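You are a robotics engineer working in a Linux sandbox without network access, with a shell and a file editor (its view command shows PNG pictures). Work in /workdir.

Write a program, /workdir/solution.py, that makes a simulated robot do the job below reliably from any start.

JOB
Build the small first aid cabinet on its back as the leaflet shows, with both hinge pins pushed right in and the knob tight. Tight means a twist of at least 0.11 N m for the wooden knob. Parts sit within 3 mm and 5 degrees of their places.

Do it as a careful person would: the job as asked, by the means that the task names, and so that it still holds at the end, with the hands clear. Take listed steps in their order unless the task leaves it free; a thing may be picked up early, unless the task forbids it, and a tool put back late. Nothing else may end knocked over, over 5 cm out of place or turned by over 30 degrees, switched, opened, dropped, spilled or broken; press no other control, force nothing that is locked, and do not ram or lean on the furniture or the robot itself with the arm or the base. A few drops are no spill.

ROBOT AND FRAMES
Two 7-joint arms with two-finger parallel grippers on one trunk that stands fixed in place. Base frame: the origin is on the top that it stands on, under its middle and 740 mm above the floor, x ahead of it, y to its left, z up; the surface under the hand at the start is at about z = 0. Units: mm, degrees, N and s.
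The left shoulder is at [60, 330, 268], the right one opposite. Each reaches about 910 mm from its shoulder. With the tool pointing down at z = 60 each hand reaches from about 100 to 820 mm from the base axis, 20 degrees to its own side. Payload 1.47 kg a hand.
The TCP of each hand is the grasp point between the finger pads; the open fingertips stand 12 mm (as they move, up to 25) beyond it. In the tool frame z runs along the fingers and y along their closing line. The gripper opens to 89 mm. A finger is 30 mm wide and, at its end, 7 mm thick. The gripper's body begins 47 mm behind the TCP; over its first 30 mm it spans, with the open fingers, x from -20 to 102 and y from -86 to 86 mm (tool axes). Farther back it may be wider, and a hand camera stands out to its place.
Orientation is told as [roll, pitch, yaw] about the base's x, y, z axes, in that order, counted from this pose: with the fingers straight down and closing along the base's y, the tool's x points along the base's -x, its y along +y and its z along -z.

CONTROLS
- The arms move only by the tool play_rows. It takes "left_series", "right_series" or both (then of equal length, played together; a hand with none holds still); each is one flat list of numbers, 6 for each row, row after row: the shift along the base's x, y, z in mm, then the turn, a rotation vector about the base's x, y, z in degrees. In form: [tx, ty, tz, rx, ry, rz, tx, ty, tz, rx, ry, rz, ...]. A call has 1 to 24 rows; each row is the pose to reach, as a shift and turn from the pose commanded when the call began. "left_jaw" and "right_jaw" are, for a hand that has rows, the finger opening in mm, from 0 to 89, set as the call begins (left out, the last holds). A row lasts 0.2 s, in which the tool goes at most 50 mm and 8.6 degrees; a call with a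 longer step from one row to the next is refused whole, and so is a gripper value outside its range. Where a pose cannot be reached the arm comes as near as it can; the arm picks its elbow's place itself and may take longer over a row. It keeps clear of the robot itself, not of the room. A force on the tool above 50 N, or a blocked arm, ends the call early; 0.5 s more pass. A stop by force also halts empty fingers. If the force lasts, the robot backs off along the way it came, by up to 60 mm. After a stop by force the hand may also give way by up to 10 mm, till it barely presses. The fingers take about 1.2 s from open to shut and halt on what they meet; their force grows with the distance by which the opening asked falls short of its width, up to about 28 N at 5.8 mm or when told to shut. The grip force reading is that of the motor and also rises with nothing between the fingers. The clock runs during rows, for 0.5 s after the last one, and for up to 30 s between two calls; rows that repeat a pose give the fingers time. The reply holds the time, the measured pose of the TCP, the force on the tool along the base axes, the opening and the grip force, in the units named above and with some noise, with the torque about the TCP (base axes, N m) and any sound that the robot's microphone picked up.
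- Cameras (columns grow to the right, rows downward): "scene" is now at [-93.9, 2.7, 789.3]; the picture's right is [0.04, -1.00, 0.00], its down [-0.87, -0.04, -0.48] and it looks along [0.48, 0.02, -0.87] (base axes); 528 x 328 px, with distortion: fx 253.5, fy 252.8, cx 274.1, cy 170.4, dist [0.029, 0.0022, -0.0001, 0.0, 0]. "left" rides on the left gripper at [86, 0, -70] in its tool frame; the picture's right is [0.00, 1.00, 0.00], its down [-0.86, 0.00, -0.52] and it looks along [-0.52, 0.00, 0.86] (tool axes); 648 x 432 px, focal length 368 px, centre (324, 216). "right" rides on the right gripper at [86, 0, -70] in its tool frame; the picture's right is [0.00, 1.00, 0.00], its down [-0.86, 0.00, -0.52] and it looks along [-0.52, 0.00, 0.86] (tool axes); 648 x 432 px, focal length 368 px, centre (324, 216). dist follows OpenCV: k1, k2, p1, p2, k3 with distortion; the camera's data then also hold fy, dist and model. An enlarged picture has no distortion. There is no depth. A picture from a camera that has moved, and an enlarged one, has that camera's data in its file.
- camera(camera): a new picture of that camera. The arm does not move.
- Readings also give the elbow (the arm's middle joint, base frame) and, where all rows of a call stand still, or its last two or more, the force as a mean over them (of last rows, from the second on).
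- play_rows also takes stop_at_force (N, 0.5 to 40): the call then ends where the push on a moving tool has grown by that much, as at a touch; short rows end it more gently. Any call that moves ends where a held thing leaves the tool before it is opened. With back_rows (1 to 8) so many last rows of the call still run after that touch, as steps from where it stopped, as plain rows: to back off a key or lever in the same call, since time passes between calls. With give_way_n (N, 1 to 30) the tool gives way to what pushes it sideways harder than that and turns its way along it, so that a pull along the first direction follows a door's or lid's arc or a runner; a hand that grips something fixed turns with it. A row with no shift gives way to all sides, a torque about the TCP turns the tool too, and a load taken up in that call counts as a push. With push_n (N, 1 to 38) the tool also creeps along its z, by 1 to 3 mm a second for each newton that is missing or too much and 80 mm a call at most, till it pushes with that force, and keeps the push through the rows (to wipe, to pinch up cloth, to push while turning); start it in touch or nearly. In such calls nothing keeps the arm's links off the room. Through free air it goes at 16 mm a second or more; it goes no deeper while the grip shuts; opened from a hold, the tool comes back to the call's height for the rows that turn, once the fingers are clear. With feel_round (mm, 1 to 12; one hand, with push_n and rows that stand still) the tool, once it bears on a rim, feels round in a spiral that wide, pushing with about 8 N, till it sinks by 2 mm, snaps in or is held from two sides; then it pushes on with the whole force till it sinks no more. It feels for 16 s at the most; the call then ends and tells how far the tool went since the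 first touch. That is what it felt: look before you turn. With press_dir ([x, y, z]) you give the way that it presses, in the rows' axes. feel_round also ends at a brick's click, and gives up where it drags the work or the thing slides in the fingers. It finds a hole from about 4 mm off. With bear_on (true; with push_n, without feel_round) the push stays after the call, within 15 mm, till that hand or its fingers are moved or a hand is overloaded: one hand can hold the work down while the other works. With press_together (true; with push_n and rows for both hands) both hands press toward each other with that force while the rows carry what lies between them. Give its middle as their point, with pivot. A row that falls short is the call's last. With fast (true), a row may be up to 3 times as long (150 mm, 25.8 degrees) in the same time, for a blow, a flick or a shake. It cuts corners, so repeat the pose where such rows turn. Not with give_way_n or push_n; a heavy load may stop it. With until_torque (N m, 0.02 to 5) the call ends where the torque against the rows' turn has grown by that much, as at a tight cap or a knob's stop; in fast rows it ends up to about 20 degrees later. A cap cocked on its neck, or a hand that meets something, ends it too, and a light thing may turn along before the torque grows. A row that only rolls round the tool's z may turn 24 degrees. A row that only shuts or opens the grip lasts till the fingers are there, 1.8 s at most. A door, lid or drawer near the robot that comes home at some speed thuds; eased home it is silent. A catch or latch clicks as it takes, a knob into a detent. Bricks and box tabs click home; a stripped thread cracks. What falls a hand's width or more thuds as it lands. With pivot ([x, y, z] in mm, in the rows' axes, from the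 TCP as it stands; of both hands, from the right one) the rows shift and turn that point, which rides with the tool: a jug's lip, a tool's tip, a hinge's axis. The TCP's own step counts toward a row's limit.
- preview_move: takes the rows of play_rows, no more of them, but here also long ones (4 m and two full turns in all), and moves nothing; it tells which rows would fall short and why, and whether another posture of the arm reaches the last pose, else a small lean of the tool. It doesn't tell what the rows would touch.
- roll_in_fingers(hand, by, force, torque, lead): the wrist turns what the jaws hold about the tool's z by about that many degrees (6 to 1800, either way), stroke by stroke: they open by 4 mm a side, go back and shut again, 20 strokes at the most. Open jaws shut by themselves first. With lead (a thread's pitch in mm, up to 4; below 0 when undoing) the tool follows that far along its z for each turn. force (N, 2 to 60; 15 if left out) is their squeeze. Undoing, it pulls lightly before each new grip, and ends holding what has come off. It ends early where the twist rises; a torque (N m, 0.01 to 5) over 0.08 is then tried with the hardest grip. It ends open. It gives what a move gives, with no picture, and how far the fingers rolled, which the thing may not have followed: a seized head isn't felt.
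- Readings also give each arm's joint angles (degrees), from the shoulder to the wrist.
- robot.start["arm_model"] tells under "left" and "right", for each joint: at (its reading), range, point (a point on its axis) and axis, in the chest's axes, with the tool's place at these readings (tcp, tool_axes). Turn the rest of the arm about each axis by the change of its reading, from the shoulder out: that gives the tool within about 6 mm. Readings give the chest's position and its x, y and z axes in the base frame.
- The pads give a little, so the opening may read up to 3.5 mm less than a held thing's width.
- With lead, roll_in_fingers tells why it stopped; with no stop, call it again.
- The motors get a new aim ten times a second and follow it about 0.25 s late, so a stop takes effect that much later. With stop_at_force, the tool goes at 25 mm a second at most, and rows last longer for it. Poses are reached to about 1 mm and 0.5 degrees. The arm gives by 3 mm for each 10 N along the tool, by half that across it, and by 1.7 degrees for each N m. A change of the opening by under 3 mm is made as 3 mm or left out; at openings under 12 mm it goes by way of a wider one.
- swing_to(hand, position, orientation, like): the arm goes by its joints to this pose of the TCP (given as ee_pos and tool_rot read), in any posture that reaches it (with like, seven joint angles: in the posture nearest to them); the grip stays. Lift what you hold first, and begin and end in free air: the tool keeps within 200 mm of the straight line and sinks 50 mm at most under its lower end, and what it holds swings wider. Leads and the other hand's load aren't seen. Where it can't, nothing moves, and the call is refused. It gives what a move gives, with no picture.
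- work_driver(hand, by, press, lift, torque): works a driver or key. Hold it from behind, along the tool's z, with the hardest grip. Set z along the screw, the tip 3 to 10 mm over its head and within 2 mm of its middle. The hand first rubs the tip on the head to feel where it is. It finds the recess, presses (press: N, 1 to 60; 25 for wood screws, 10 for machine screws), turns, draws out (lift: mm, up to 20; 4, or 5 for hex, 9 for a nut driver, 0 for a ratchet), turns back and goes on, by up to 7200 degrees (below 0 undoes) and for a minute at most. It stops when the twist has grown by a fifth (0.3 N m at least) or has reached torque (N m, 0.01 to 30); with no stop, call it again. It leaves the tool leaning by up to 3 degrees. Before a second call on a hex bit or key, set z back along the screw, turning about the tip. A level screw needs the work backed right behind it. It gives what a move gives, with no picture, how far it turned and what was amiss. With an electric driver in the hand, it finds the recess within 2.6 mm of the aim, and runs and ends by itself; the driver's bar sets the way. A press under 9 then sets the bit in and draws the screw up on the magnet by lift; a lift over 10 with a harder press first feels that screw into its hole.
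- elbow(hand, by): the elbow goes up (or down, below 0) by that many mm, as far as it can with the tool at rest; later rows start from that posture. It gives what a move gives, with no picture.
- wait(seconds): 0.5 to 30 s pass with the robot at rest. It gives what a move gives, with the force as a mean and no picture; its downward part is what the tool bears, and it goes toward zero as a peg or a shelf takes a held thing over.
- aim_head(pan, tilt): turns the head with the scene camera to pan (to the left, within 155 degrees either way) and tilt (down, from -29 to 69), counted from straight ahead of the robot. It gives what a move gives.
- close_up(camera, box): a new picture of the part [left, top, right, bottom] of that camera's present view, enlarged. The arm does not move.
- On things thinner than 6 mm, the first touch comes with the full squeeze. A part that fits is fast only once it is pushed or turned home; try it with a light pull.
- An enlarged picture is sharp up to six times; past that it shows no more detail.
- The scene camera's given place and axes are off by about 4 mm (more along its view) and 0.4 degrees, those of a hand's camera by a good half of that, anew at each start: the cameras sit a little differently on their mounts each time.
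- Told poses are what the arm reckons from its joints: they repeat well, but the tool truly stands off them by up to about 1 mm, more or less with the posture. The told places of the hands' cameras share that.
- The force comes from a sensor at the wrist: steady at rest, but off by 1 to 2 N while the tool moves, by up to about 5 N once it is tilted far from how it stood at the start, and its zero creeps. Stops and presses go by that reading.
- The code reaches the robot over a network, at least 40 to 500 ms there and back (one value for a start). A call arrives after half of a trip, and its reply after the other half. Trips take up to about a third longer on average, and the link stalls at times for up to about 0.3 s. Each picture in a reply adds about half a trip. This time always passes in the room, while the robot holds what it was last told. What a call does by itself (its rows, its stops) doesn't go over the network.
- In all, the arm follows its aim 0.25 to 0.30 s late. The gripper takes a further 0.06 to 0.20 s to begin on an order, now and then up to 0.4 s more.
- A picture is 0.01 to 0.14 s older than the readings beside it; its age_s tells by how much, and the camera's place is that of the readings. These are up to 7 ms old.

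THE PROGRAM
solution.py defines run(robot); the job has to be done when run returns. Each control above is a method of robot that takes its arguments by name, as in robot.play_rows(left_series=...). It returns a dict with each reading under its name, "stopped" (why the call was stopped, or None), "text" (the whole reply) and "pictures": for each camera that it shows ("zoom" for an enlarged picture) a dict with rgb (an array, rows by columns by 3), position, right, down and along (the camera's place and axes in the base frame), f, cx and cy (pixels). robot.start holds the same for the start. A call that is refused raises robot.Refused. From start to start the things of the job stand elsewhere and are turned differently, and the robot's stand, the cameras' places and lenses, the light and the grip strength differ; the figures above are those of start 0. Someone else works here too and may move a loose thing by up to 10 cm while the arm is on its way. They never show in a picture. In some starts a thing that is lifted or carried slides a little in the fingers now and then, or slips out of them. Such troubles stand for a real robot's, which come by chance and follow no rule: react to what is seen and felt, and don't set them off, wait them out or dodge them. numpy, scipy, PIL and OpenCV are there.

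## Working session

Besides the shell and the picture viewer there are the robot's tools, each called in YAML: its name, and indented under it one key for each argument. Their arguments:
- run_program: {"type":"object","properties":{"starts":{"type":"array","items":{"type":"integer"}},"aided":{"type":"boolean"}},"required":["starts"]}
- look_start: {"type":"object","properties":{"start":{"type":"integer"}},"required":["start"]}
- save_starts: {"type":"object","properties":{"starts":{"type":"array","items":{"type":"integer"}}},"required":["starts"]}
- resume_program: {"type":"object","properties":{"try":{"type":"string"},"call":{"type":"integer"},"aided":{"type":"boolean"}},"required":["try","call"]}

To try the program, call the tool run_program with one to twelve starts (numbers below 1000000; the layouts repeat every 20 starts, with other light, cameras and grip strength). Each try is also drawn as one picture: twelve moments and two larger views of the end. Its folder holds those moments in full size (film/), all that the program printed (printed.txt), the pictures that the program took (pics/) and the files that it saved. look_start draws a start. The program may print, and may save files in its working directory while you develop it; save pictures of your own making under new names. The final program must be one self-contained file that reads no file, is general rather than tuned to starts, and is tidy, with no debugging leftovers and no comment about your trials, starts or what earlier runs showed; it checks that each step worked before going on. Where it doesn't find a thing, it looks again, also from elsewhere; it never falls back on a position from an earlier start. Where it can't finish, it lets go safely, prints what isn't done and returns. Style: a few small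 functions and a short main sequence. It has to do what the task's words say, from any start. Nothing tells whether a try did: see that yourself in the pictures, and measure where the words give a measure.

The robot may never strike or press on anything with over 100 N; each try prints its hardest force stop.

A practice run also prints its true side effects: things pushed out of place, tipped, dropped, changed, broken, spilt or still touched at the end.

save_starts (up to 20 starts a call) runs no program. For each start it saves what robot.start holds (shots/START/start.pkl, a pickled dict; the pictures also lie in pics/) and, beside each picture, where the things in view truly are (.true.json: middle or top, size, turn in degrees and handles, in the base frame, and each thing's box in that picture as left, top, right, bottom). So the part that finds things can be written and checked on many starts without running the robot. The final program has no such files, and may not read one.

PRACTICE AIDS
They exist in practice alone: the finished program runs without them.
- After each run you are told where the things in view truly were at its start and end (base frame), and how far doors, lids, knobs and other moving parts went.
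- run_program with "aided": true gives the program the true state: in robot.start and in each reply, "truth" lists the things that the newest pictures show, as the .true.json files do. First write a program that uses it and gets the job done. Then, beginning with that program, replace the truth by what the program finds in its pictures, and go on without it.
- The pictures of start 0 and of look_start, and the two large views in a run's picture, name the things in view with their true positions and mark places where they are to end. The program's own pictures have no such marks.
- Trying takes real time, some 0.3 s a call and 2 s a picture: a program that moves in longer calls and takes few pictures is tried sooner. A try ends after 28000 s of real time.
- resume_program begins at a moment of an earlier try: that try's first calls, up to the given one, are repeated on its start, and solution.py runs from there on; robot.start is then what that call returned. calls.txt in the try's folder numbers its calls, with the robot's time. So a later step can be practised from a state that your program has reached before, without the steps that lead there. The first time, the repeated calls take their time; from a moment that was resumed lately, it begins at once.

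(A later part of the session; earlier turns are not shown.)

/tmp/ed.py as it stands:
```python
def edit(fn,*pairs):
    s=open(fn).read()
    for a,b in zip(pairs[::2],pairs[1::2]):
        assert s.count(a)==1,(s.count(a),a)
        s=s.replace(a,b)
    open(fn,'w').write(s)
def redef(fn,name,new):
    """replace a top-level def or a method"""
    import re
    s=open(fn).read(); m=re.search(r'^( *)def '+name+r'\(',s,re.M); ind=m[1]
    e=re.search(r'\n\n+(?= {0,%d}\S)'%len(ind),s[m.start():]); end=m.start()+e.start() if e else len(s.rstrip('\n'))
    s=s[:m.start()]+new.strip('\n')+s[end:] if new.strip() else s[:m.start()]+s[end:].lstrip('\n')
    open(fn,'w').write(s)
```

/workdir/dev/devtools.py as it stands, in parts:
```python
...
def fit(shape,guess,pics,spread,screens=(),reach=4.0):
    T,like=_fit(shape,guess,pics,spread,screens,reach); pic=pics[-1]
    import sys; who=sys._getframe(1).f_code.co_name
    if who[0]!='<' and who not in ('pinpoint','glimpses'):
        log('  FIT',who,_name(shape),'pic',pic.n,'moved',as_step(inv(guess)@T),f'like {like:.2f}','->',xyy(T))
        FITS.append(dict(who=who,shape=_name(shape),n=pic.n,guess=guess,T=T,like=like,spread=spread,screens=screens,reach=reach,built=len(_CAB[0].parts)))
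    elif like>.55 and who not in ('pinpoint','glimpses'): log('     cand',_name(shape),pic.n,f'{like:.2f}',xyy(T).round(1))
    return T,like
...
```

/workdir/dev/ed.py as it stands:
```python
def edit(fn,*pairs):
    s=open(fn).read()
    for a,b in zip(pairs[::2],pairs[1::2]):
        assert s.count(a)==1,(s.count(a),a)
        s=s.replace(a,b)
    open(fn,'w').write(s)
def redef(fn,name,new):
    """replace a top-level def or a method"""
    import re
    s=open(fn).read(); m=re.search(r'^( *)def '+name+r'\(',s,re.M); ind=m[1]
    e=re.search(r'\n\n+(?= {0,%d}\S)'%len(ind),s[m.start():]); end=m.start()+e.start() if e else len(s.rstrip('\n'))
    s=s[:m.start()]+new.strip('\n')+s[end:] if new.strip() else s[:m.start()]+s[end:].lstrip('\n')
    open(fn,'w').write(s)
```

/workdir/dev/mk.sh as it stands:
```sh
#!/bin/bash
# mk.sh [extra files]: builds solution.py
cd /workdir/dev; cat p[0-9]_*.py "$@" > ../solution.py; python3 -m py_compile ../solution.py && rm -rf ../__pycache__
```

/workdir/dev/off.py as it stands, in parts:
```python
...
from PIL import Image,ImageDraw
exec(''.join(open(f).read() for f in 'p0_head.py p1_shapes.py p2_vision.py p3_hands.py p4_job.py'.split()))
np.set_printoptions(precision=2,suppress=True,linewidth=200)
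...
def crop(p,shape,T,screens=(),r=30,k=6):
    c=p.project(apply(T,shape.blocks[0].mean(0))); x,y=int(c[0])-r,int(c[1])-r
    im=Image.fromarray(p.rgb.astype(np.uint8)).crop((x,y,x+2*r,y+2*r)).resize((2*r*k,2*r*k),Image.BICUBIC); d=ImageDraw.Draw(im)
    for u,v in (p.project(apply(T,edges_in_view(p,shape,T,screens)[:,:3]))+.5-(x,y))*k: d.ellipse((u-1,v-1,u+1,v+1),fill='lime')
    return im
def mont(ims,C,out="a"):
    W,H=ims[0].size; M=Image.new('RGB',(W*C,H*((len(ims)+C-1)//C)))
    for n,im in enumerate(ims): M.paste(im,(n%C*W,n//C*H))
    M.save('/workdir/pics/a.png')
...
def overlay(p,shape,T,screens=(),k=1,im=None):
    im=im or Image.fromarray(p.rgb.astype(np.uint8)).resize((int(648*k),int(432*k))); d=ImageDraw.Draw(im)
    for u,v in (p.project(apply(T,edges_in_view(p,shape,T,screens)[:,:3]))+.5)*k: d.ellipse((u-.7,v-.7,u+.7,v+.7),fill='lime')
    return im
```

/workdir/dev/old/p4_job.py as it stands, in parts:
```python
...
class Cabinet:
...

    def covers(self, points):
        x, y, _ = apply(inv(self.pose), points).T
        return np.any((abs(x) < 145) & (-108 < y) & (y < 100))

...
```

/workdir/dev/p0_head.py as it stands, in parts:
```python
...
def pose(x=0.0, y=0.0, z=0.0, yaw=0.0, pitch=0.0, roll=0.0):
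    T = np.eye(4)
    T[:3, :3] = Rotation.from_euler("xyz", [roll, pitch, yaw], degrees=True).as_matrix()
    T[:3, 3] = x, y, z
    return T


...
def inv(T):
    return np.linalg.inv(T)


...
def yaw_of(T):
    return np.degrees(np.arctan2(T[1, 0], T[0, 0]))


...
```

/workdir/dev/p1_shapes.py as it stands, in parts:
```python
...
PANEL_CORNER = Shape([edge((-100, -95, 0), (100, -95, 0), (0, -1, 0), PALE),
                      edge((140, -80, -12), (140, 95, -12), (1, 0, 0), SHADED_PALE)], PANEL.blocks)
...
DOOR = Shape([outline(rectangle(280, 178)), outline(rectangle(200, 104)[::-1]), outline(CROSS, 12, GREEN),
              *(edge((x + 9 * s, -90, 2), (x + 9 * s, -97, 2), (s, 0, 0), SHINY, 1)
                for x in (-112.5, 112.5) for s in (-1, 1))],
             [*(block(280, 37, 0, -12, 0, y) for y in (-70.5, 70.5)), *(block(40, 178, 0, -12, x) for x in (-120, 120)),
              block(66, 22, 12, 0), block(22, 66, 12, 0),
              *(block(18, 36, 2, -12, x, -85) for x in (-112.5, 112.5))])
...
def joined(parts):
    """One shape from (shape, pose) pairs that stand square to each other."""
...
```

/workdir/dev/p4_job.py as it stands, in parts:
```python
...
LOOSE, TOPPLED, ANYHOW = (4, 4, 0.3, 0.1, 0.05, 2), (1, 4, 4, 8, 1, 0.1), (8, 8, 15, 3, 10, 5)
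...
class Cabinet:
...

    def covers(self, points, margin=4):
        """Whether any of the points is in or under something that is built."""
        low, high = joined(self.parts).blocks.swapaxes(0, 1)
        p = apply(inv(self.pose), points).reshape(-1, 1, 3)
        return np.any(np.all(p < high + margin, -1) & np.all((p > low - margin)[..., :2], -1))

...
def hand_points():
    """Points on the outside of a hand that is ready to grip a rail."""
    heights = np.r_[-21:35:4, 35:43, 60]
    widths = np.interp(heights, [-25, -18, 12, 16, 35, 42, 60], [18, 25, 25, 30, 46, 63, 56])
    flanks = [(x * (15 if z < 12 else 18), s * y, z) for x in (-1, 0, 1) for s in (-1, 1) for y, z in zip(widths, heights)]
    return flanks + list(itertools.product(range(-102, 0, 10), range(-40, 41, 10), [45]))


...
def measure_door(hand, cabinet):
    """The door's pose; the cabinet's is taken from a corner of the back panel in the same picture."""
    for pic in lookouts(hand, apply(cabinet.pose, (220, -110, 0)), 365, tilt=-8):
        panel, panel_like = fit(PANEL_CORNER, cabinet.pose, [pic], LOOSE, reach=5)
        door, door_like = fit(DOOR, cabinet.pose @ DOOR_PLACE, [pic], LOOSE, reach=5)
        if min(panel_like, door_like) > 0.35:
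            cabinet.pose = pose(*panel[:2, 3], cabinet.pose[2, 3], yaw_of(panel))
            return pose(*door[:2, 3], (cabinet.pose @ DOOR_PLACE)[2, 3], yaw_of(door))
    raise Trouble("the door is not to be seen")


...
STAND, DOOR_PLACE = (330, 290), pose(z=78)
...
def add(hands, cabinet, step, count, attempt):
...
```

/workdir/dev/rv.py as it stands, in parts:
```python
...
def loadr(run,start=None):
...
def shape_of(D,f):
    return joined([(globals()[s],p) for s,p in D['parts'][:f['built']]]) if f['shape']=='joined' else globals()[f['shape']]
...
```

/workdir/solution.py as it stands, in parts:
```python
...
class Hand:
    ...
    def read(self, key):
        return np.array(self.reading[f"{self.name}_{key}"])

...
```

View /workdir/pics/a.png

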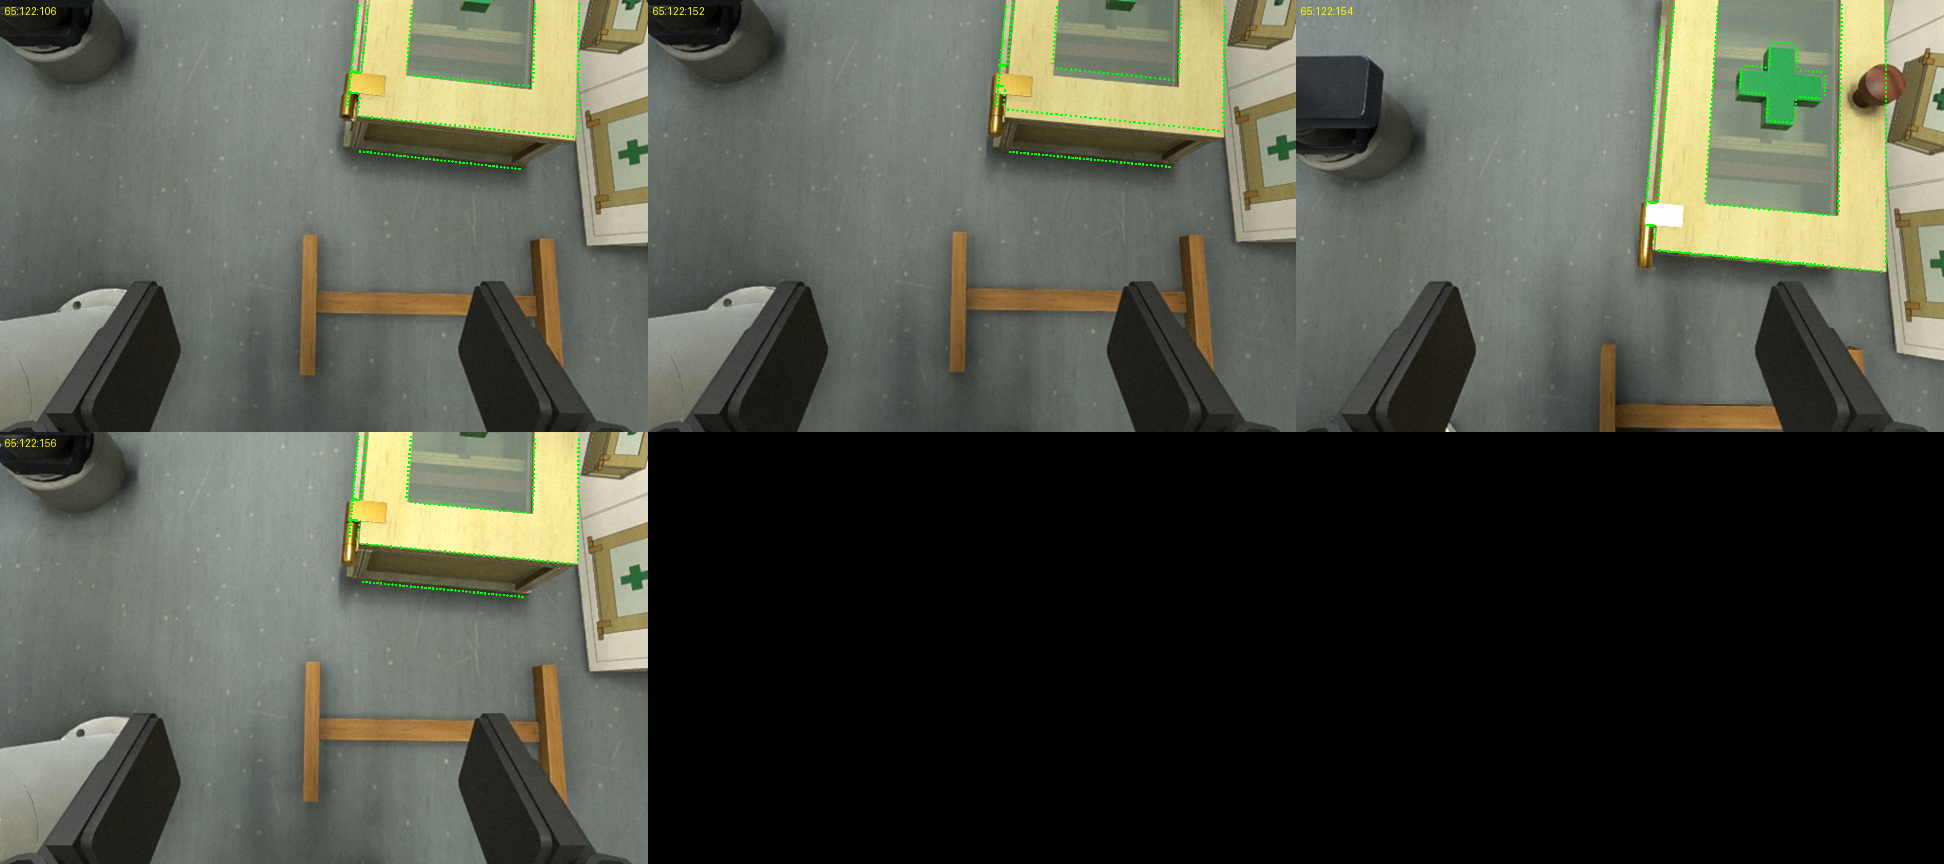

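```bash
cd /workdir/dev; cat rv.py; cat > z11.py <<'E'
from rv import *
P,D=loadr(65,122); ims=[]
for n in (106,156):
    p=P[n]; k=4
    im=Image.fromarray(p.rgb.astype(np.uint8)).resize((648*k,432*k),Image.BICUBIC)
    for f in D['fits']:
        if f['n']==n: im=overlay(p,shape_of(D,f),f['T'],f['screens'],k=k,im=im)
    ims.append(im.crop((330*k,0,590*k,190*k)))
    print([(x['name'],x['centre'],x['yaw'],x['tilt']) for x in D['pics'][n]['truth'] if 'door' in x['name'] or 'panel' in x['name']])
mont(ims,2)
E
python3 z11.py; grep -h MOUNT /workdir/runs/065_start122/log.txt
```

```text
from off import *
def loadr(run,start=None):
    r=glob.glob(f'{HERE}/../runs/{run:03d}_start{"*" if start is None else start}')[0]; D=pickle.load(open(r+'/dump.pkl','rb'))
    files=sorted((f for f in glob.glob(r+'/pics/*.png') if not os.path.basename(f).startswith('000_')),key=lambda f:int(os.path.basename(f).split('_')[0]))
    files=files[len(files)-len(D['pics']):]
    class L:
        def __getitem__(s,i):
            d=dict(D['pics'][i]); d['rgb']=np.array(Image.open(files[i]).convert('RGB'))
            p=Picture(d,d['camera'],d['screens']); p.__dict__.update({k:d[k] for k in ('tool','hand','t','truth','held','part')}); p.n=i; return p
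        def __len__(s): return len(files)
    return L(),D
def shape_of(D,f):
    return joined([(globals()[s],p) for s,p in D['parts'][:f['built']]]) if f['shape']=='joined' else globals()[f['shape']]
def show(run,start,ns,cols=3,k=1.5,out='a'):
    P,D=loadr(run,start); ims=[]
    for n in ns:
        p=P[n]; im=Image.fromarray(p.rgb.astype(np.uint8)).resize((int(648*k),int(432*k)),Image.BICUBIC)
        for f in D['fits']:
            if f['n']==n: im=overlay(p,shape_of(D,f),f['T'],f['screens'],k=k,im=im)
        ImageDraw.Draw(im).text((5,5),str(n),fill='yellow'); ims.append(im)
    mont(ims,cols,out)
if __name__=='__main__':
    ns=[int(x) for x in sys.argv[3].split(',')]
    show(int(sys.argv[1]),sys.argv[2],ns,2 if len(ns)<5 else 3,1.4 if len(ns)<5 else 1)
[('cabinet back panel', [400.0, 6.0, 6.0], -96.0, 0), ('glazed cabinet door', [396.0, 5.0, 90.0], -97.0, 0), ('door rest', [371.0, -282.0, 9.0], -1.0, 0)]
[('cabinet back panel', [399.0, 3.0, 6.0], -96.0, 0), ('glazed cabinet door', [393.0, 5.0, 90.0], -96.0, 0), ('door rest', [371.0, -282.0, 9.0], -1.0, 0)]
   49.2 MOUNT [ 2.54 -0.39  0.69 -0.13 -0.2   0.42] [400.31   3.71  13.    -0.    -0.05 -96.25]
   99.0 MOUNT [-0.41  0.85  0.51 -0.09  0.07  0.11] [400.05   5.1   13.09   0.     0.   -96.24]
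```

View /workdir/pics/a.png

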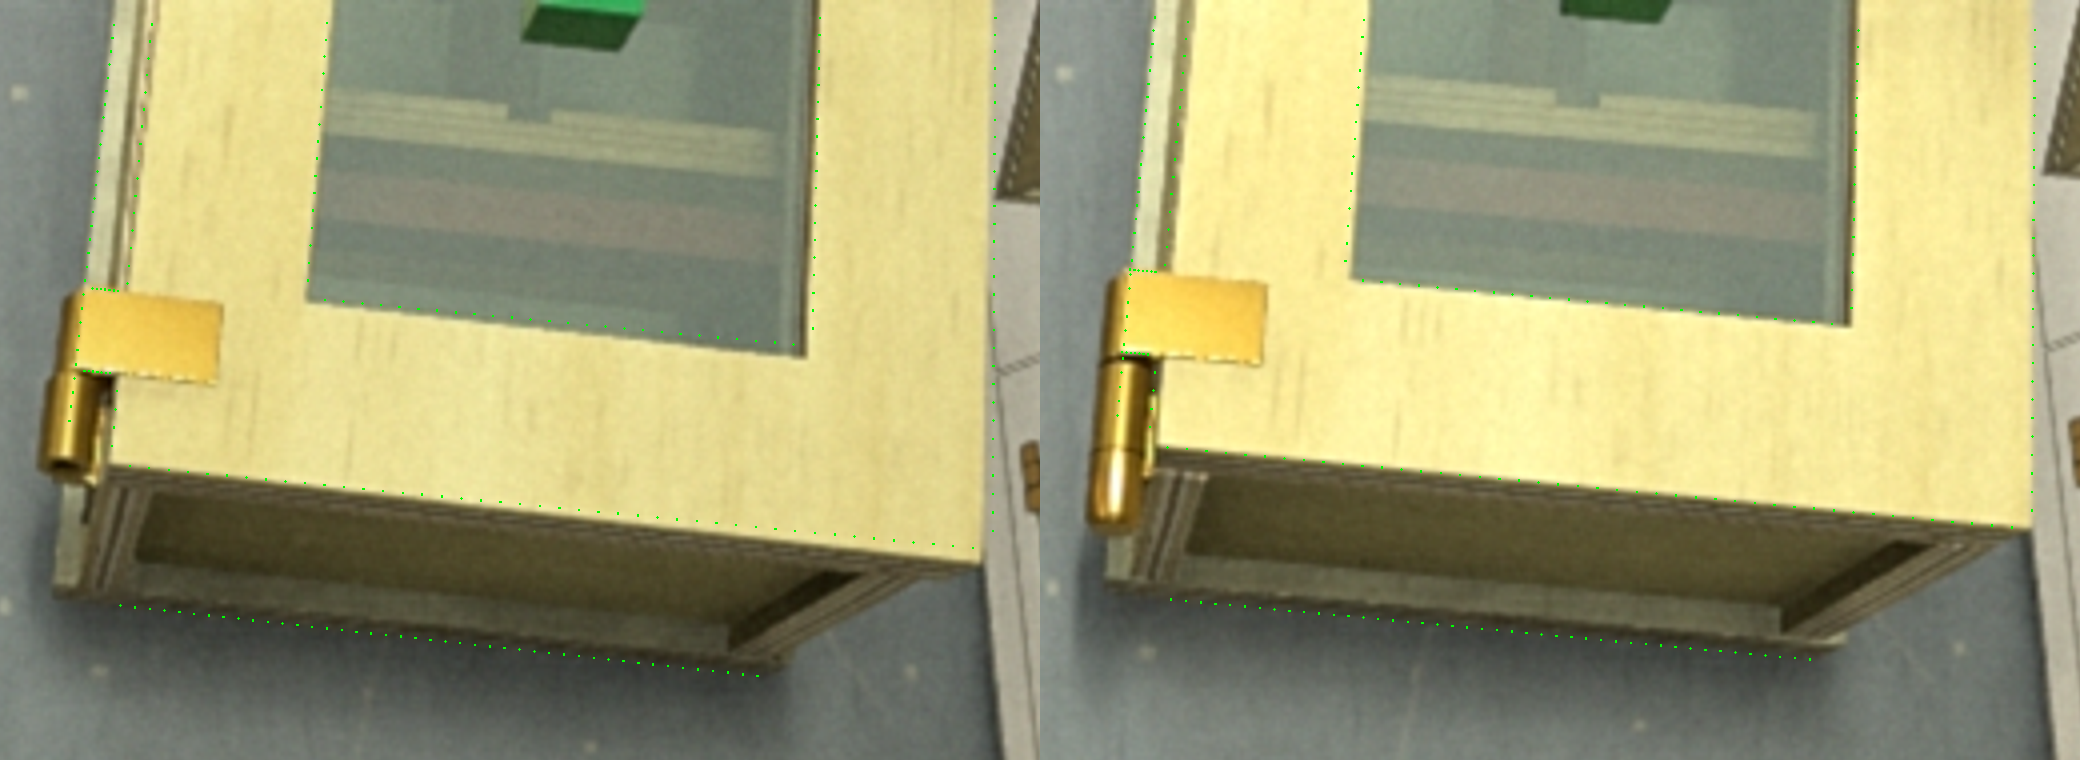

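```bash
cd /workdir/dev; cat > z11.py <<'E'
from rv import *
import collections
res=collections.defaultdict(list)
for r in sorted(glob.glob('/workdir/runs/0[456]*_start*')):
    if not os.path.exists(r+'/dump.pkl'): continue
    run_,s=os.path.basename(r).split('_start')
    try: P,D=loadr(int(run_),s)
    except Exception as e: continue
    for f in D['fits']:
        if f['who']=='measure_door' and f['shape']=='PANEL_CORNER':
            p=P[f['n']]; t={x['name']:np.array(x['centre']) for x in p.truth or []}
            if 'glazed cabinet door' not in t or 'cabinet back panel' not in t: continue
            G=f['guess']; tr=((t['glazed cabinet door']-t['cabinet back panel'])@G[:3,:3]-(0,-7,0))[:2]
            try: scr=[(G,joined([(globals()[s_],q) for s_,q in D['parts'][:f['built']]]).blocks)]
            except Exception: continue
            out=[]
            def rec(k,panel,pl,door,dl):
                e=(inv(pose(*panel[:2,3],G[2,3],yaw_of(panel)))@door)[:2,3]-tr
                if min(pl,dl)>.35: res[k].append(np.r_[e,pl,dl])
                out.append((k,e.round(1),round(pl,2),round(dl,2)))
            panel,pl=fit(PANEL_CORNER,G,[p],LOOSE,reach=5)
            rec('old',panel,pl,*fit(DOOR,G@DOOR_PLACE,[p],LOOSE,reach=5))
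            panel,pl=fit(PANEL_CORNER,G,[p],LOOSE,scr,reach=5)
            rec('rel',panel,pl,*fit(DOOR,panel@DOOR_PLACE,[p],LOOSE,reach=5))
            d,_=fit(DOOR,panel@DOOR_PLACE,[p],LOOSE,reach=5)
            rec('rel2',panel,pl,*fit(DOOR,d,[p],LOOSE,reach=4))
            if any(abs(o[1]).max()>1.7 or min(o[2:])<.5 for o in out): print(run_,s,f['n'],tr.round(1),*out)
for k,v in res.items():
    v=np.array(v); print(k,len(v),'mean',v.mean(0),'sd',v.std(0),'max',abs(v).max(0),'min like',v[:,2:].min(0))
E
time python3 z11.py
```

```text
057 86 149 [ 0.9 -0.2] ('old', array([-0.3, -0.1]), np.float64(0.98), np.float64(0.99)) ('rel', array([-0.5, -0.1]), np.float64(0.0), np.float64(0.99)) ('rel2', array([-0.5, -0.1]), np.float64(0.0), np.float64(0.99))
057 91 146 [ 1.7 -0.9] ('old', array([-0.3, -0.1]), np.float64(0.77), np.float64(0.99)) ('rel', array([-0.8, -0.1]), np.float64(0.0), np.float64(0.99)) ('rel2', array([-0.8, -0.1]), np.float64(0.0), np.float64(0.99))
065 122 106 [1.5 3.1] ('old', array([-1.7, -2.6]), np.float64(0.85), np.float64(0.79)) ('rel', array([-0.1, -2.5]), np.float64(0.97), np.float64(0.98)) ('rel2', array([-0.2, -2.4]), np.float64(0.97), np.float64(0.98))
065 122 152 [1.7 0.1] ('old', array([-6.6, -0.8]), np.float64(0.91), np.float64(0.1)) ('rel', array([-0.5, -1.6]), np.float64(0.97), np.float64(0.78)) ('rel2', array([-0.7, -1.4]), np.float64(0.97), np.float64(0.91))
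065 122 153 [1.7 0.1] ('old', array([-6. , -0.2]), np.float64(0.0), 0.0) ('rel', array([-0.4, -2.2]), np.float64(0.0), np.float64(0.67)) ('rel2', array([-0.1, -2.8]), np.float64(0.0), np.float64(0.67))
065 122 154 [1.7 0.1] ('old', array([ 2.8, -0.7]), np.float64(0.99), np.float64(0.77)) ('rel', array([ 2.8, -0.7]), np.float64(0.99), np.float64(0.77)) ('rel2', array([ 2.8, -0.4]), np.float64(0.99), np.float64(0.82))
065 126 151 [1.  0.8] ('old', array([-0.2, -0.6]), np.float64(0.98), np.float64(0.99)) ('rel', array([-0.3, -0.5]), np.float64(0.0), np.float64(0.99)) ('rel2', array([-0.3, -0.5]), np.float64(0.0), np.float64(0.99))
065 131 150 [0.6 0. ] ('old', array([ 0.5, -0.3]), np.float64(0.75), np.float64(0.99)) ('rel', array([ 0.4, -0.4]), np.float64(0.0), np.float64(0.99)) ('rel2', array([ 0.4, -0.3]), np.float64(0.0), np.float64(0.99))
065 146 155 [-1.   1.1] ('old', array([ 0. , -0.3]), np.float64(0.97), np.float64(0.97)) ('rel', array([-0.2, -0.2]), np.float64(0.0), np.float64(0.97)) ('rel2', array([-0.2, -0.2]), np.float64(0.0), np.float64(0.97))
old 47 mean [ 0.08 -0.42  0.88  0.98] sd [0.61 0.51 0.12 0.04] max [2.83 2.63 0.99 0.99] min like [0.64 0.77]
rel 43 mean [ 0.11 -0.49  0.97  0.98] sd [0.58 0.54 0.   0.05] max [2.83 2.48 0.99 0.99] min like [0.96 0.77]
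rel2 43 mean [ 0.06 -0.43  0.97  0.98] sd [0.58 0.51 0.   0.03] max [2.78 2.42 0.99 0.99] min like [0.96 0.82]
real	0m7.413s
user	0m6.507s
sys	0m0.137s
```

```bash
cd /workdir/dev; cat > /tmp/e.py <<'E'
from ed import *
edit('p4_job.py','fit(DOOR, cabinet.pose @ DOOR_PLACE, [pic], LOOSE, reach=5)','fit(DOOR, panel @ DOOR_PLACE, [pic], LOOSE, reach=5)')
edit('p4_job.py','''    flanks = [(x * (15 if z < 12 else 18), s * y, z) for x in (-1, 0, 1) for s in (-1, 1) for y, z in zip(widths, heights)]
''','''    flanks = [(x * (15 if z < 12 else 18), s * y, z)
              for x in (-1, 0, 1) for s in (-1, 1) for y, z in zip(widths, heights)]
''')
edit('p4_job.py','''    def covers(self, points, margin=4):
        """Whether any of the points is in or under something that is built."""''','''    def covers(self, points):
        """Whether any of the points is in, under or within 4 mm of something that is built."""''')
edit('p4_job.py','np.all(p < high + margin, -1) & np.all((p > low - margin)[..., :2], -1)','np.all(p < high + 4, -1) & np.all((p > low - 4)[..., :2], -1)')
E
PYTHONPATH=/tmp python3 /tmp/e.py; ./mk.sh; awk 'length>120' ../solution.py; wc -l ../solution.py; grep -n "covers(" ../solution.py
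python3 - <<'E'
import ast,re
src=open('/workdir/solution.py').read(); t=ast.parse(src)
names=set()
for n in ast.walk(t):
    if isinstance(n,(ast.FunctionDef,ast.ClassDef)): names.add(n.name)
for n in t.body:
    if isinstance(n,ast.Assign):
        for x in ast.walk(n):
            if isinstance(x,ast.Name) and isinstance(x.ctx,ast.Store) and x.id.isupper(): names.add(x.id)
print([n for n in names if len(re.findall(r'\b'+n+r'\b',src))<2])
E
mkdir -p old/v66; cp p[0-4]_*.py ../solution.py old/v66/; ls /workdir
```

```text
1206 ../solution.py
635:                  if not cabinet.covers(T[:3, 3] * (1, 1, 0)) and not mistaken(part, T, [pic])
707:    def covers(self, points):
788:    if cabinet.covers(np.linspace(T[:3, 3], gates[0][:3, 3]) * (1, 1, 0)):
853:    return (not cabinet.covers(apply(path[0], hand_points())) and hand.room([path[0] @ LAST_LOOK], opening) > ROOM
['run']
dev
pics
runs
shots
solution.py
start0
tab.py
```

run_program:
  starts: [300,301,302,303,304,305,306,307,308,309]

```text
start 300: the program ran to its end; ended at 1667 s after 872 calls; force stops 0; side effects: none; picture: runs/066_start300/film.png
truly, at the start (base frame, mm): cabinet back panel middle [387.0, 39.0, 6.0], turned -91.0 degrees; hinge side middle [363.0, 278.0, 47.0], turned -169.0 degrees; plain side middle [372.0, 228.0, 41.0], turned -169.0 degrees; end board middle [331.0, 444.0, 46.0], turned -79.0 degrees; grooved shelf middle [348.0, 358.0, 42.0], turned -79.0 degrees; end board middle [339.0, 401.0, 46.0], turned -79.0 degrees; grooved shelf middle [356.0, 314.0, 42.0], turned -79.0 degrees; divider middle [341.0, -396.0, 30.0], turned 6.0 degrees; guard rail middle [178.0, 117.0, 6.0], turned -2.0 degrees; guard rail middle [135.0, -24.0, 6.0], turned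 -3.0 degrees; guard rail middle [265.0, 73.0, 6.0], turned -1.0 degrees; glazed cabinet door middle [360.0, -238.0, 30.0], turned 180.0 degrees; hinge pin middle [202.0, -409.0, 13.0], turned -84.0 degrees; hinge pin middle [247.0, -405.0, 13.0], turned -84.0 degrees; wooden knob middle [587.0, -291.0, 15.0], turned -122.0 degrees; short glazing bead middle [415.0, 560.0, 9.0], turned -90.0 degrees
truly, at the end (base frame, mm): cabinet back panel middle [387.0, 38.0, 6.0], turned -92.0 degrees; hinge side middle [297.0, 40.0, 46.0], turned -92.0 degrees; plain side middle [470.0, 36.0, 40.0], turned 88.0 degrees; end board middle [384.0, -88.0, 45.0], turned -92.0 degrees; grooved shelf middle [385.0, -4.0, 41.0], turned 88.0 degrees; end board middle [391.0, 164.0, 45.0], turned -92.0 degrees; grooved shelf middle [388.0, 80.0, 41.0], turned -92.0 degrees; divider middle [386.0, 38.0, 37.0], turned 88.0 degrees; guard rail middle [388.0, 54.0, 72.0], turned 88.0 degrees; guard rail middle [390.0, 138.0, 72.0], turned -92.0 degrees; guard rail middle [385.0, -30.0, 72.0], turned 88.0 degrees; glazed cabinet door middle [379.0, 38.0, 90.0], turned -92.0 degrees; hinge pin middle [286.0, -88.0, 84.0], turned -90.0 degrees; wooden knob middle [456.0, 36.0, 105.0], turned -17.0 degrees; red knob middle [305.0, 565.0, 16.0], turned -90.0 degrees; pin block middle [286.0, -401.0, 8.0], turned -84.0 degrees

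start 301: the program ran to its end; ended at 1831 s after 819 calls; force stops 0; side effects: none; picture: runs/066_start301/film.png
truly, at the start (base frame, mm): cabinet back panel middle [404.0, -43.0, 6.0], turned -89.0 degrees; hinge side middle [305.0, 206.0, 47.0], turned 166.0 degrees; plain side middle [293.0, 157.0, 41.0], turned 166.0 degrees; end board middle [346.0, 370.0, 46.0], turned -104.0 degrees; grooved shelf middle [325.0, 285.0, 42.0], turned -104.0 degrees; end board middle [336.0, 327.0, 46.0], turned -104.0 degrees; grooved shelf middle [314.0, 242.0, 42.0], turned -104.0 degrees; divider middle [329.0, -496.0, 30.0], turned 13.0 degrees; guard rail middle [149.0, 13.0, 6.0], turned -9.0 degrees; guard rail middle [154.0, -185.0, 6.0], turned -1.0 degrees; guard rail middle [263.0, -50.0, 6.0], turned 12.0 degrees; glazed cabinet door middle [367.0, -316.0, 30.0], turned -178.0 degrees; hinge pin middle [236.0, -517.0, 13.0], turned -77.0 degrees; wooden knob middle [495.0, -521.0, 15.0], turned -89.0 degrees; door rest middle [367.0, -323.0, 9.0], turned 2.0 degrees; leaflet middle [629.0, -80.0, 133.0], turned -90.0 degrees
truly, at the end (base frame, mm): cabinet back panel middle [403.0, -43.0, 6.0], turned -89.0 degrees; hinge side middle [314.0, -44.0, 46.0], turned -89.0 degrees; plain side middle [487.0, -41.0, 40.0], turned 91.0 degrees; end board middle [405.0, -169.0, 45.0], turned -89.0 degrees; grooved shelf middle [404.0, -85.0, 41.0], turned 91.0 degrees; end board middle [402.0, 83.0, 45.0], turned -89.0 degrees; grooved shelf middle [403.0, 0.0, 41.0], turned -89.0 degrees; divider middle [403.0, -42.0, 37.0], turned 91.0 degrees; guard rail middle [402.0, 57.0, 72.0], turned 91.0 degrees; guard rail middle [403.0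, -27.0, 72.0], turned -89.0 degrees; guard rail middle [404.0, -110.0, 72.0], turned -89.0 degrees; glazed cabinet door middle [397.0, -43.0, 90.0], turned -89.0 degrees; wooden knob middle [475.0, -42.0, 105.0], turned 2.0 degrees; red knob middle [305.0, 465.0, 16.0], turned -90.0 degrees; pin block middle [274.0, -508.0, 8.0], turned -77.0 degrees; long glazing bead middle [380.0, 550.0, 9.0], turned 0.0 degrees

start 302: the program ran to its end; ended at 1537 s after 789 calls; force stops 0; side effects: none; picture: runs/066_start302/film.png
truly, at the start (base frame, mm): cabinet back panel middle [400.0, 5.0, 6.0], turned -96.0 degrees; hinge side middle [321.0, 252.0, 47.0], turned -176.0 degrees; plain side middle [324.0, 201.0, 41.0], turned -176.0 degrees; end board middle [310.0, 421.0, 46.0], turned -86.0 degrees; grooved shelf middle [316.0, 333.0, 42.0], turned -86.0 degrees; end board middle [313.0, 377.0, 46.0], turned -86.0 degrees; grooved shelf middle [318.0, 289.0, 42.0], turned -86.0 degrees; divider middle [286.0, -448.0, 30.0], turned 21.0 degrees; guard rail middle [160.0, 69.0, 6.0], turned 13.0 degrees; guard rail middle [177.0, -116.0, 6.0], turned -21.0 degrees; guard rail middle [233.0, 75.0, 6.0], turned -3.0 degrees; glazed cabinet door middle [371.0, -275.0, 30.0], turned 179.0 degrees; wooden knob middle [385.0, -442.0, 15.0], turned -107.0 degrees; board stand middle [317.0, 311.0, 15.0], turned -86.0 degrees; leaflet middle [632.0, -15.0, 133.0], turned -90.0 degrees; door rest middle [371.0, -282.0, 9.0], turned -1.0 degrees
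truly, at the end (base frame, mm): cabinet back panel middle [400.0, 5.0, 6.0], turned -96.0 degrees; hinge side middle [310.0, 14.0, 46.0], turned -96.0 degrees; plain side middle [483.0, -3.0, 40.0], turned 84.0 degrees; end board middle [387.0, -120.0, 45.0], turned -96.0 degrees; grooved shelf middle [396.0, -37.0, 41.0], turned 84.0 degrees; end board middle [413.0, 130.0, 45.0], turned -96.0 degrees; grooved shelf middle [404.0, 47.0, 41.0], turned -96.0 degrees; divider middle [400.0, 5.0, 37.0], turned 85.0 degrees; guard rail middle [411.0, 104.0, 72.0], turned 84.0 degrees; guard rail middle [402.0, 21.0, 72.0], turned -96.0 degrees; guard rail middle [393.0, -62.0, 72.0], turned 84.0 degrees; glazed cabinet door middle [392.0, 6.0, 90.0], turned -96.0 degrees; wooden knob middle [470.0, -3.0, 105.0], turned -13.0 degrees; red knob middle [305.0, 515.0, 16.0], turned -90.0 degrees; pin block middle [235.0, -467.0, 8.0], turned -69.0 degrees; short glazing bead middle [415.0, 510.0, 9.0], turned -90.0 degrees

start 303: the program ran to its end; ended at 1619 s after 816 calls; force stops 0; side effects: none; picture: runs/066_start303/film.png
truly, at the start (base frame, mm): cabinet back panel middle [373.0, 38.0, 6.0], turned -94.0 degrees; hinge side middle [284.0, 301.0, 47.0], turned 169.0 degrees; plain side middle [275.0, 251.0, 41.0], turned 169.0 degrees; end board middle [315.0, 468.0, 46.0], turned -101.0 degrees; grooved shelf middle [299.0, 381.0, 42.0], turned -101.0 degrees; end board middle [307.0, 424.0, 46.0], turned -101.0 degrees; grooved shelf middle [291.0, 338.0, 42.0], turned -101.0 degrees; divider middle [361.0, -428.0, 30.0], turned 5.0 degrees; guard rail middle [144.0, 46.0, 6.0], turned 16.0 degrees; guard rail middle [200.0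, -75.0, 6.0], turned 0.0 degrees; guard rail middle [239.0, -36.0, 6.0], turned 3.0 degrees; glazed cabinet door middle [367.0, -247.0, 30.0], turned -176.0 degrees; wooden knob middle [505.0, -426.0, 15.0], turned -114.0 degrees; board stand middle [295.0, 360.0, 15.0], turned -101.0 degrees; door rest middle [368.0, -254.0, 9.0], turned 4.0 degrees; pin block middle [306.0, -433.0, 8.0], turned -85.0 degrees
truly, at the end (base frame, mm): cabinet back panel middle [373.0, 40.0, 6.0], turned -94.0 degrees; hinge side middle [283.0, 46.0, 46.0], turned -94.0 degrees; plain side middle [456.0, 33.0, 40.0], turned 86.0 degrees; end board middle [364.0, -86.0, 45.0], turned -94.0 degrees; grooved shelf middle [371.0, -2.0, 41.0], turned 86.0 degrees; end board middle [383.0, 165.0, 45.0], turned -94.0 degrees; grooved shelf middle [377.0, 81.0, 41.0], turned -94.0 degrees; divider middle [374.0, 39.0, 37.0], turned 86.0 degrees; guard rail middle [381.0, 139.0, 72.0], turned 86.0 degrees; guard rail middle [375.0, 56.0, 72.0], turned -94.0 degrees; guard rail middle [369.0, -28.0, 72.0], turned -94.0 degrees; glazed cabinet door middle [366.0, 39.0, 90.0], turned -94.0 degrees; hinge pin middle [267.0, -81.0, 84.0], turned -95.0 degrees; hinge pin middle [286.0, 175.0, 84.0], turned 85.0 degrees; wooden knob middle [444.0, 34.0, 105.0], turned 159.0 degrees; red knob middle [305.0, 565.0, 16.0], turned -90.0 degrees

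start 304: the program ran to its end; ended at 1645 s after 789 calls; force stops 0; side effects: none; picture: runs/066_start304/film.png
truly, at the start (base frame, mm): cabinet back panel middle [381.0, -75.0, 6.0], turned -92.0 degrees; hinge side middle [295.0, 208.0, 47.0], turned 163.0 degrees; plain side middle [280.0, 160.0, 41.0], turned 163.0 degrees; end board middle [345.0, 370.0, 46.0], turned -107.0 degrees; grooved shelf middle [319.0, 286.0, 42.0], turned -107.0 degrees; end board middle [332.0, 328.0, 46.0], turned -107.0 degrees; grooved shelf middle [306.0, 244.0, 42.0], turned -107.0 degrees; divider middle [303.0, -513.0, 30.0], turned -3.0 degrees; guard rail middle [145.0, -48.0, 6.0], turned -9.0 degrees; guard rail middle [188.0, -230.0, 6.0], turned -2.0 degrees; guard rail middle [224.0, -59.0, 6.0], turned -1.0 degrees; glazed cabinet door middle [367.0, -344.0, 30.0], turned -179.0 degrees; wooden knob middle [593.0, -488.0, 15.0], turned -67.0 degrees; door rest middle [367.0, -350.0, 9.0], turned 1.0 degrees; board stand middle [312.0, 265.0, 15.0], turned -107.0 degrees; leaflet middle [629.0, -80.0, 133.0], turned -90.0 degrees
truly, at the end (base frame, mm): cabinet back panel middle [381.0, -74.0, 6.0], turned -92.0 degrees; hinge side middle [291.0, -70.0, 46.0], turned -92.0 degrees; plain side middle [464.0, -77.0, 40.0], turned 88.0 degrees; end board middle [376.0, -200.0, 45.0], turned -92.0 degrees; grooved shelf middle [379.0, -116.0, 41.0], turned 88.0 degrees; end board middle [385.0, 52.0, 45.0], turned -92.0 degrees; grooved shelf middle [382.0, -32.0, 41.0], turned -92.0 degrees; divider middle [380.0, -73.0, 37.0], turned 88.0 degrees; guard rail middle [385.0, 26.0, 72.0], turned -92.0 degrees; guard rail middle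 [382.0, -57.0, 72.0], turned -92.0 degrees; guard rail middle [379.0, -141.0, 72.0], turned -92.0 degrees; glazed cabinet door middle [373.0, -74.0, 90.0], turned -92.0 degrees; hinge pin middle [279.0, -198.0, 84.0], turned -91.0 degrees; wooden knob middle [451.0, -76.0, 105.0], turned 25.0 degrees; red knob middle [305.0, 465.0, 16.0], turned -90.0 degrees; pin block middle [247.0, -511.0, 8.0], turned -93.0 degrees

start 305: the program ran to its end; ended at 1795 s after 924 calls; force stops 0; side effects: none; picture: runs/066_start305/film.png
truly, at the start (base frame, mm): cabinet back panel middle [384.0, -8.0, 6.0], turned -90.0 degrees; hinge side middle [356.0, 246.0, 47.0], turned 179.0 degrees; plain side middle [355.0, 195.0, 41.0], turned 179.0 degrees; end board middle [360.0, 415.0, 46.0], turned -91.0 degrees; grooved shelf middle [358.0, 327.0, 42.0], turned -91.0 degrees; end board middle [359.0, 371.0, 46.0], turned -91.0 degrees; grooved shelf middle [357.0, 283.0, 42.0], turned -91.0 degrees; divider middle [360.0, -489.0, 30.0], turned -13.0 degrees; guard rail middle [150.0, -1.0, 6.0], turned 7.0 degrees; guard rail middle [200.0, -125.0, 6.0], turned 0.0 degrees; guard rail middle [244.0, -39.0, 6.0], turned 7.0 degrees; glazed cabinet door middle [362.0, -273.0, 30.0], turned -180.0 degrees; hinge pin middle [267.0, -468.0, 13.0], turned -103.0 degrees; wooden knob middle [503.0, -420.0, 15.0], turned -102.0 degrees; door rest middle [362.0, -279.0, 9.0], turned 0.0 degrees; leaflet middle [627.0, -32.0, 133.0], turned -90.0 degrees
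truly, at the end (base frame, mm): cabinet back panel middle [383.0, -5.0, 6.0], turned -89.0 degrees; hinge side middle [294.0, -6.0, 46.0], turned -90.0 degrees; plain side middle [467.0, -4.0, 40.0], turned 91.0 degrees; end board middle [385.0, -131.0, 45.0], turned -89.0 degrees; grooved shelf middle [384.0, -47.0, 41.0], turned 91.0 degrees; end board middle [382.0, 121.0, 45.0], turned -89.0 degrees; grooved shelf middle [383.0, 37.0, 41.0], turned -89.0 degrees; divider middle [383.0, -5.0, 37.0], turned 91.0 degrees; guard rail middle [383.0, 95.0, 72.0], turned -89.0 degrees; guard rail middle [384.0, 11.0, 72.0], turned -89.0 degrees; guard rail middle [385.0, -73.0, 72.0], turned -89.0 degrees; glazed cabinet door middle [377.0, -5.0, 90.0], turned -90.0 degrees; hinge pin middle [286.0, 122.0, 84.0], turned 92.0 degrees; hinge pin middle [288.0, -134.0, 84.0], turned -90.0 degrees; wooden knob middle [455.0, -4.0, 105.0], turned -11.0 degrees; red knob middle [305.0, 515.0, 16.0], turned -90.0 degrees

start 306: the program ran to its end; ended at 1497 s after 789 calls; force stops 0; side effects: none; picture: runs/066_start306/film.png
truly, at the start (base frame, mm): cabinet back panel middle [399.0, 51.0, 6.0], turned -81.0 degrees; hinge side middle [398.0, 303.0, 47.0], turned -180.0 degrees; plain side middle [398.0, 252.0, 41.0], turned -180.0 degrees; end board middle [397.0, 472.0, 46.0], turned -90.0 degrees; grooved shelf middle [397.0, 384.0, 42.0], turned -90.0 degrees; end board middle [397.0, 428.0, 46.0], turned -90.0 degrees; grooved shelf middle [397.0, 340.0, 42.0], turned -90.0 degrees; divider middle [355.0, -398.0, 30.0], turned 13.0 degrees; guard rail middle [177.0, 169.0, 6.0], turned 11.0 degrees; guard rail middle [186.0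, -141.0, 6.0], turned -4.0 degrees; guard rail middle [222.0, -31.0, 6.0], turned 1.0 degrees; glazed cabinet door middle [374.0, -243.0, 30.0], turned -178.0 degrees; hinge pin middle [218.0, -429.0, 13.0], turned -77.0 degrees; hinge pin middle [262.0, -419.0, 13.0], turned -77.0 degrees; wooden knob middle [486.0, -386.0, 15.0], turned -99.0 degrees; leaflet middle [629.0, 20.0, 133.0], turned -90.0 degrees
truly, at the end (base frame, mm): cabinet back panel middle [399.0, 52.0, 6.0], turned -81.0 degrees; hinge side middle [310.0, 38.0, 46.0], turned -81.0 degrees; plain side middle [481.0, 66.0, 40.0], turned 99.0 degrees; end board middle [419.0, -72.0, 45.0], turned -81.0 degrees; grooved shelf middle [406.0, 11.0, 41.0], turned 99.0 degrees; end board middle [378.0, 177.0, 45.0], turned -81.0 degrees; grooved shelf middle [392.0, 94.0, 41.0], turned -81.0 degrees; divider middle [399.0, 53.0, 37.0], turned 99.0 degrees; guard rail middle [397.0, 68.0, 72.0], turned 100.0 degrees; guard rail middle [383.0, 151.0, 72.0], turned -80.0 degrees; guard rail middle [410.0, -15.0, 72.0], turned -81.0 degrees; glazed cabinet door middle [392.0, 51.0, 90.0], turned -81.0 degrees; wooden knob middle [469.0, 63.0, 105.0], turned -171.0 degrees; red knob middle [305.0, 565.0, 16.0], turned -90.0 degrees; pin block middle [301.0, -410.0, 8.0], turned -77.0 degrees; short glazing bead middle [415.0, 560.0, 9.0], turned -90.0 degrees

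start 307: the program ran to its end; ended at 2956 s after 1735 calls; force stops 0; side effects: none; picture: runs/066_start307/film.png
truly, at the start (base frame, mm): cabinet back panel middle [394.0, 38.0, 6.0], turned -86.0 degrees; hinge side middle [363.0, 300.0, 47.0], turned -166.0 degrees; plain side middle [375.0, 251.0, 41.0], turned -166.0 degrees; end board middle [322.0, 464.0, 46.0], turned -76.0 degrees; grooved shelf middle [343.0, 379.0, 42.0], turned -76.0 degrees; end board middle [333.0, 422.0, 46.0], turned -76.0 degrees; grooved shelf middle [354.0, 336.0, 42.0], turned -76.0 degrees; divider middle [350.0, -406.0, 30.0], turned 3.0 degrees; guard rail middle [189.0, 130.0, 6.0], turned 5.0 degrees; guard rail middle [158.0, -83.0, 6.0], turned 17.0 degrees; guard rail middle [231.0, 46.0, 6.0], turned 5.0 degrees; glazed cabinet door middle [360.0, -238.0, 30.0], turned 180.0 degrees; hinge pin middle [211.0, -413.0, 13.0], turned -87.0 degrees; hinge pin middle [255.0, -411.0, 13.0], turned -87.0 degrees; wooden knob middle [575.0, -392.0, 15.0], turned -127.0 degrees; board stand middle [349.0, 358.0, 15.0], turned -76.0 degrees
truly, at the end (base frame, mm): cabinet back panel middle [394.0, 37.0, 6.0], turned -86.0 degrees; hinge side middle [304.0, 31.0, 46.0], turned -86.0 degrees; plain side middle [477.0, 43.0, 40.0], turned 94.0 degrees; end board middle [402.0, -89.0, 45.0], turned -86.0 degrees; grooved shelf middle [397.0, -5.0, 41.0], turned 94.0 degrees; end board middle [386.0, 163.0, 45.0], turned -86.0 degrees; grooved shelf middle [391.0, 79.0, 41.0], turned -86.0 degrees; divider middle [394.0, 37.0, 37.0], turned 94.0 degrees; guard rail middle [393.0, 53.0, 72.0], turned 94.0 degrees; guard rail middle [388.0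, 137.0, 72.0], turned -86.0 degrees; guard rail middle [399.0, -31.0, 72.0], turned 94.0 degrees; glazed cabinet door middle [387.0, 37.0, 90.0], turned -86.0 degrees; wooden knob middle [465.0, 43.0, 105.0], turned 153.0 degrees; red knob middle [305.0, 565.0, 16.0], turned -90.0 degrees; pin block middle [296.0, -409.0, 8.0], turned -87.0 degrees; short glazing bead middle [415.0, 560.0, 9.0], turned -90.0 degrees

start 308: the program ran to its end; ended at 1543 s after 818 calls; force stops 0; side effects: none; picture: runs/066_start308/film.png
truly, at the start (base frame, mm): cabinet back panel middle [372.0, 38.0, 6.0], turned -90.0 degrees; hinge side middle [354.0, 293.0, 47.0], turned -166.0 degrees; plain side middle [367.0, 243.0, 41.0], turned -166.0 degrees; end board middle [313.0, 457.0, 46.0], turned -76.0 degrees; grooved shelf middle [334.0, 371.0, 42.0], turned -76.0 degrees; end board middle [324.0, 414.0, 46.0], turned -76.0 degrees; grooved shelf middle [345.0, 329.0, 42.0], turned -76.0 degrees; divider middle [374.0, -434.0, 30.0], turned 0.0 degrees; guard rail middle [131.0, 41.0, 6.0], turned 18.0 degrees; guard rail middle [191.0, -95.0, 6.0], turned 6.0 degrees; guard rail middle [211.0, 90.0, 6.0], turned -7.0 degrees; glazed cabinet door middle [365.0, -249.0, 30.0], turned 177.0 degrees; hinge pin middle [234.0, -434.0, 13.0], turned -90.0 degrees; hinge pin middle [279.0, -434.0, 13.0], turned -90.0 degrees; wooden knob middle [547.0, -395.0, 15.0], turned -52.0 degrees; board stand middle [340.0, 350.0, 15.0], turned -76.0 degrees
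truly, at the end (base frame, mm): cabinet back panel middle [370.0, 40.0, 6.0], turned -91.0 degrees; hinge side middle [280.0, 41.0, 46.0], turned -91.0 degrees; plain side middle [454.0, 38.0, 40.0], turned 89.0 degrees; end board middle [368.0, -86.0, 45.0], turned -91.0 degrees; grooved shelf middle [370.0, -2.0, 41.0], turned 89.0 degrees; end board middle [373.0, 166.0, 45.0], turned -91.0 degrees; grooved shelf middle [371.0, 82.0, 41.0], turned -91.0 degrees; divider middle [371.0, 40.0, 37.0], turned 89.0 degrees; guard rail middle [373.0, 139.0, 72.0], turned 89.0 degrees; guard rail middle [371.0, 56.0, 72.0], turned -91.0 degrees; guard rail middle [369.0, -29.0, 72.0], turned 89.0 degrees; glazed cabinet door middle [363.0, 39.0, 90.0], turned -91.0 degrees; wooden knob middle [440.0, 38.0, 105.0], turned -136.0 degrees; red knob middle [305.0, 565.0, 16.0], turned -90.0 degrees; pin block middle [319.0, -434.0, 8.0], turned -90.0 degrees; short glazing bead middle [415.0, 560.0, 9.0], turned -90.0 degrees

start 309: the program ran to its end; ended at 2096 s after 920 calls; force stops 0; side effects: none; picture: runs/066_start309/film.png
truly, at the start (base frame, mm): cabinet back panel middle [367.0, 45.0, 6.0], turned -88.0 degrees; hinge side middle [339.0, 307.0, 47.0], turned 168.0 degrees; plain side middle [328.0, 257.0, 41.0], turned 168.0 degrees; end board middle [373.0, 472.0, 46.0], turned -102.0 degrees; grooved shelf middle [355.0, 386.0, 42.0], turned -102.0 degrees; end board middle [364.0, 429.0, 46.0], turned -102.0 degrees; grooved shelf middle [346.0, 343.0, 42.0], turned -102.0 degrees; divider middle [367.0, -418.0, 30.0], turned -13.0 degrees; guard rail middle [141.0, 31.0, 6.0], turned 10.0 degrees; guard rail middle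 [193.0, -109.0, 6.0], turned 2.0 degrees; guard rail middle [239.0, 28.0, 6.0], turned 4.0 degrees; glazed cabinet door middle [360.0, -238.0, 30.0], turned 180.0 degrees; hinge pin middle [231.0, -387.0, 13.0], turned -103.0 degrees; hinge pin middle [274.0, -397.0, 13.0], turned -103.0 degrees; wooden knob middle [496.0, -375.0, 15.0], turned -109.0 degrees; board stand middle [351.0, 365.0, 15.0], turned -102.0 degrees
truly, at the end (base frame, mm): cabinet back panel middle [366.0, 45.0, 6.0], turned -88.0 degrees; hinge side middle [277.0, 42.0, 46.0], turned -88.0 degrees; plain side middle [450.0, 48.0, 40.0], turned 92.0 degrees; end board middle [371.0, -81.0, 45.0], turned -88.0 degrees; grooved shelf middle [368.0, 3.0, 41.0], turned 92.0 degrees; end board middle [363.0, 171.0, 45.0], turned -88.0 degrees; grooved shelf middle [366.0, 88.0, 41.0], turned -88.0 degrees; divider middle [367.0, 46.0, 37.0], turned 92.0 degrees; guard rail middle [363.0, 145.0, 72.0], turned 92.0 degrees; guard rail middle [366.0, 62.0, 72.0], turned -88.0 degrees; guard rail middle [369.0, -23.0, 72.0], turned 92.0 degrees; glazed cabinet door middle [359.0, 45.0, 90.0], turned -88.0 degrees; wooden knob middle [437.0, 47.0, 105.0], turned 164.0 degrees; red knob middle [305.0, 565.0, 16.0], turned -90.0 degrees; pin block middle [314.0, -406.0, 8.0], turned -103.0 degrees; short glazing bead middle [415.0, 560.0, 9.0], turned -90.0 degrees
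```

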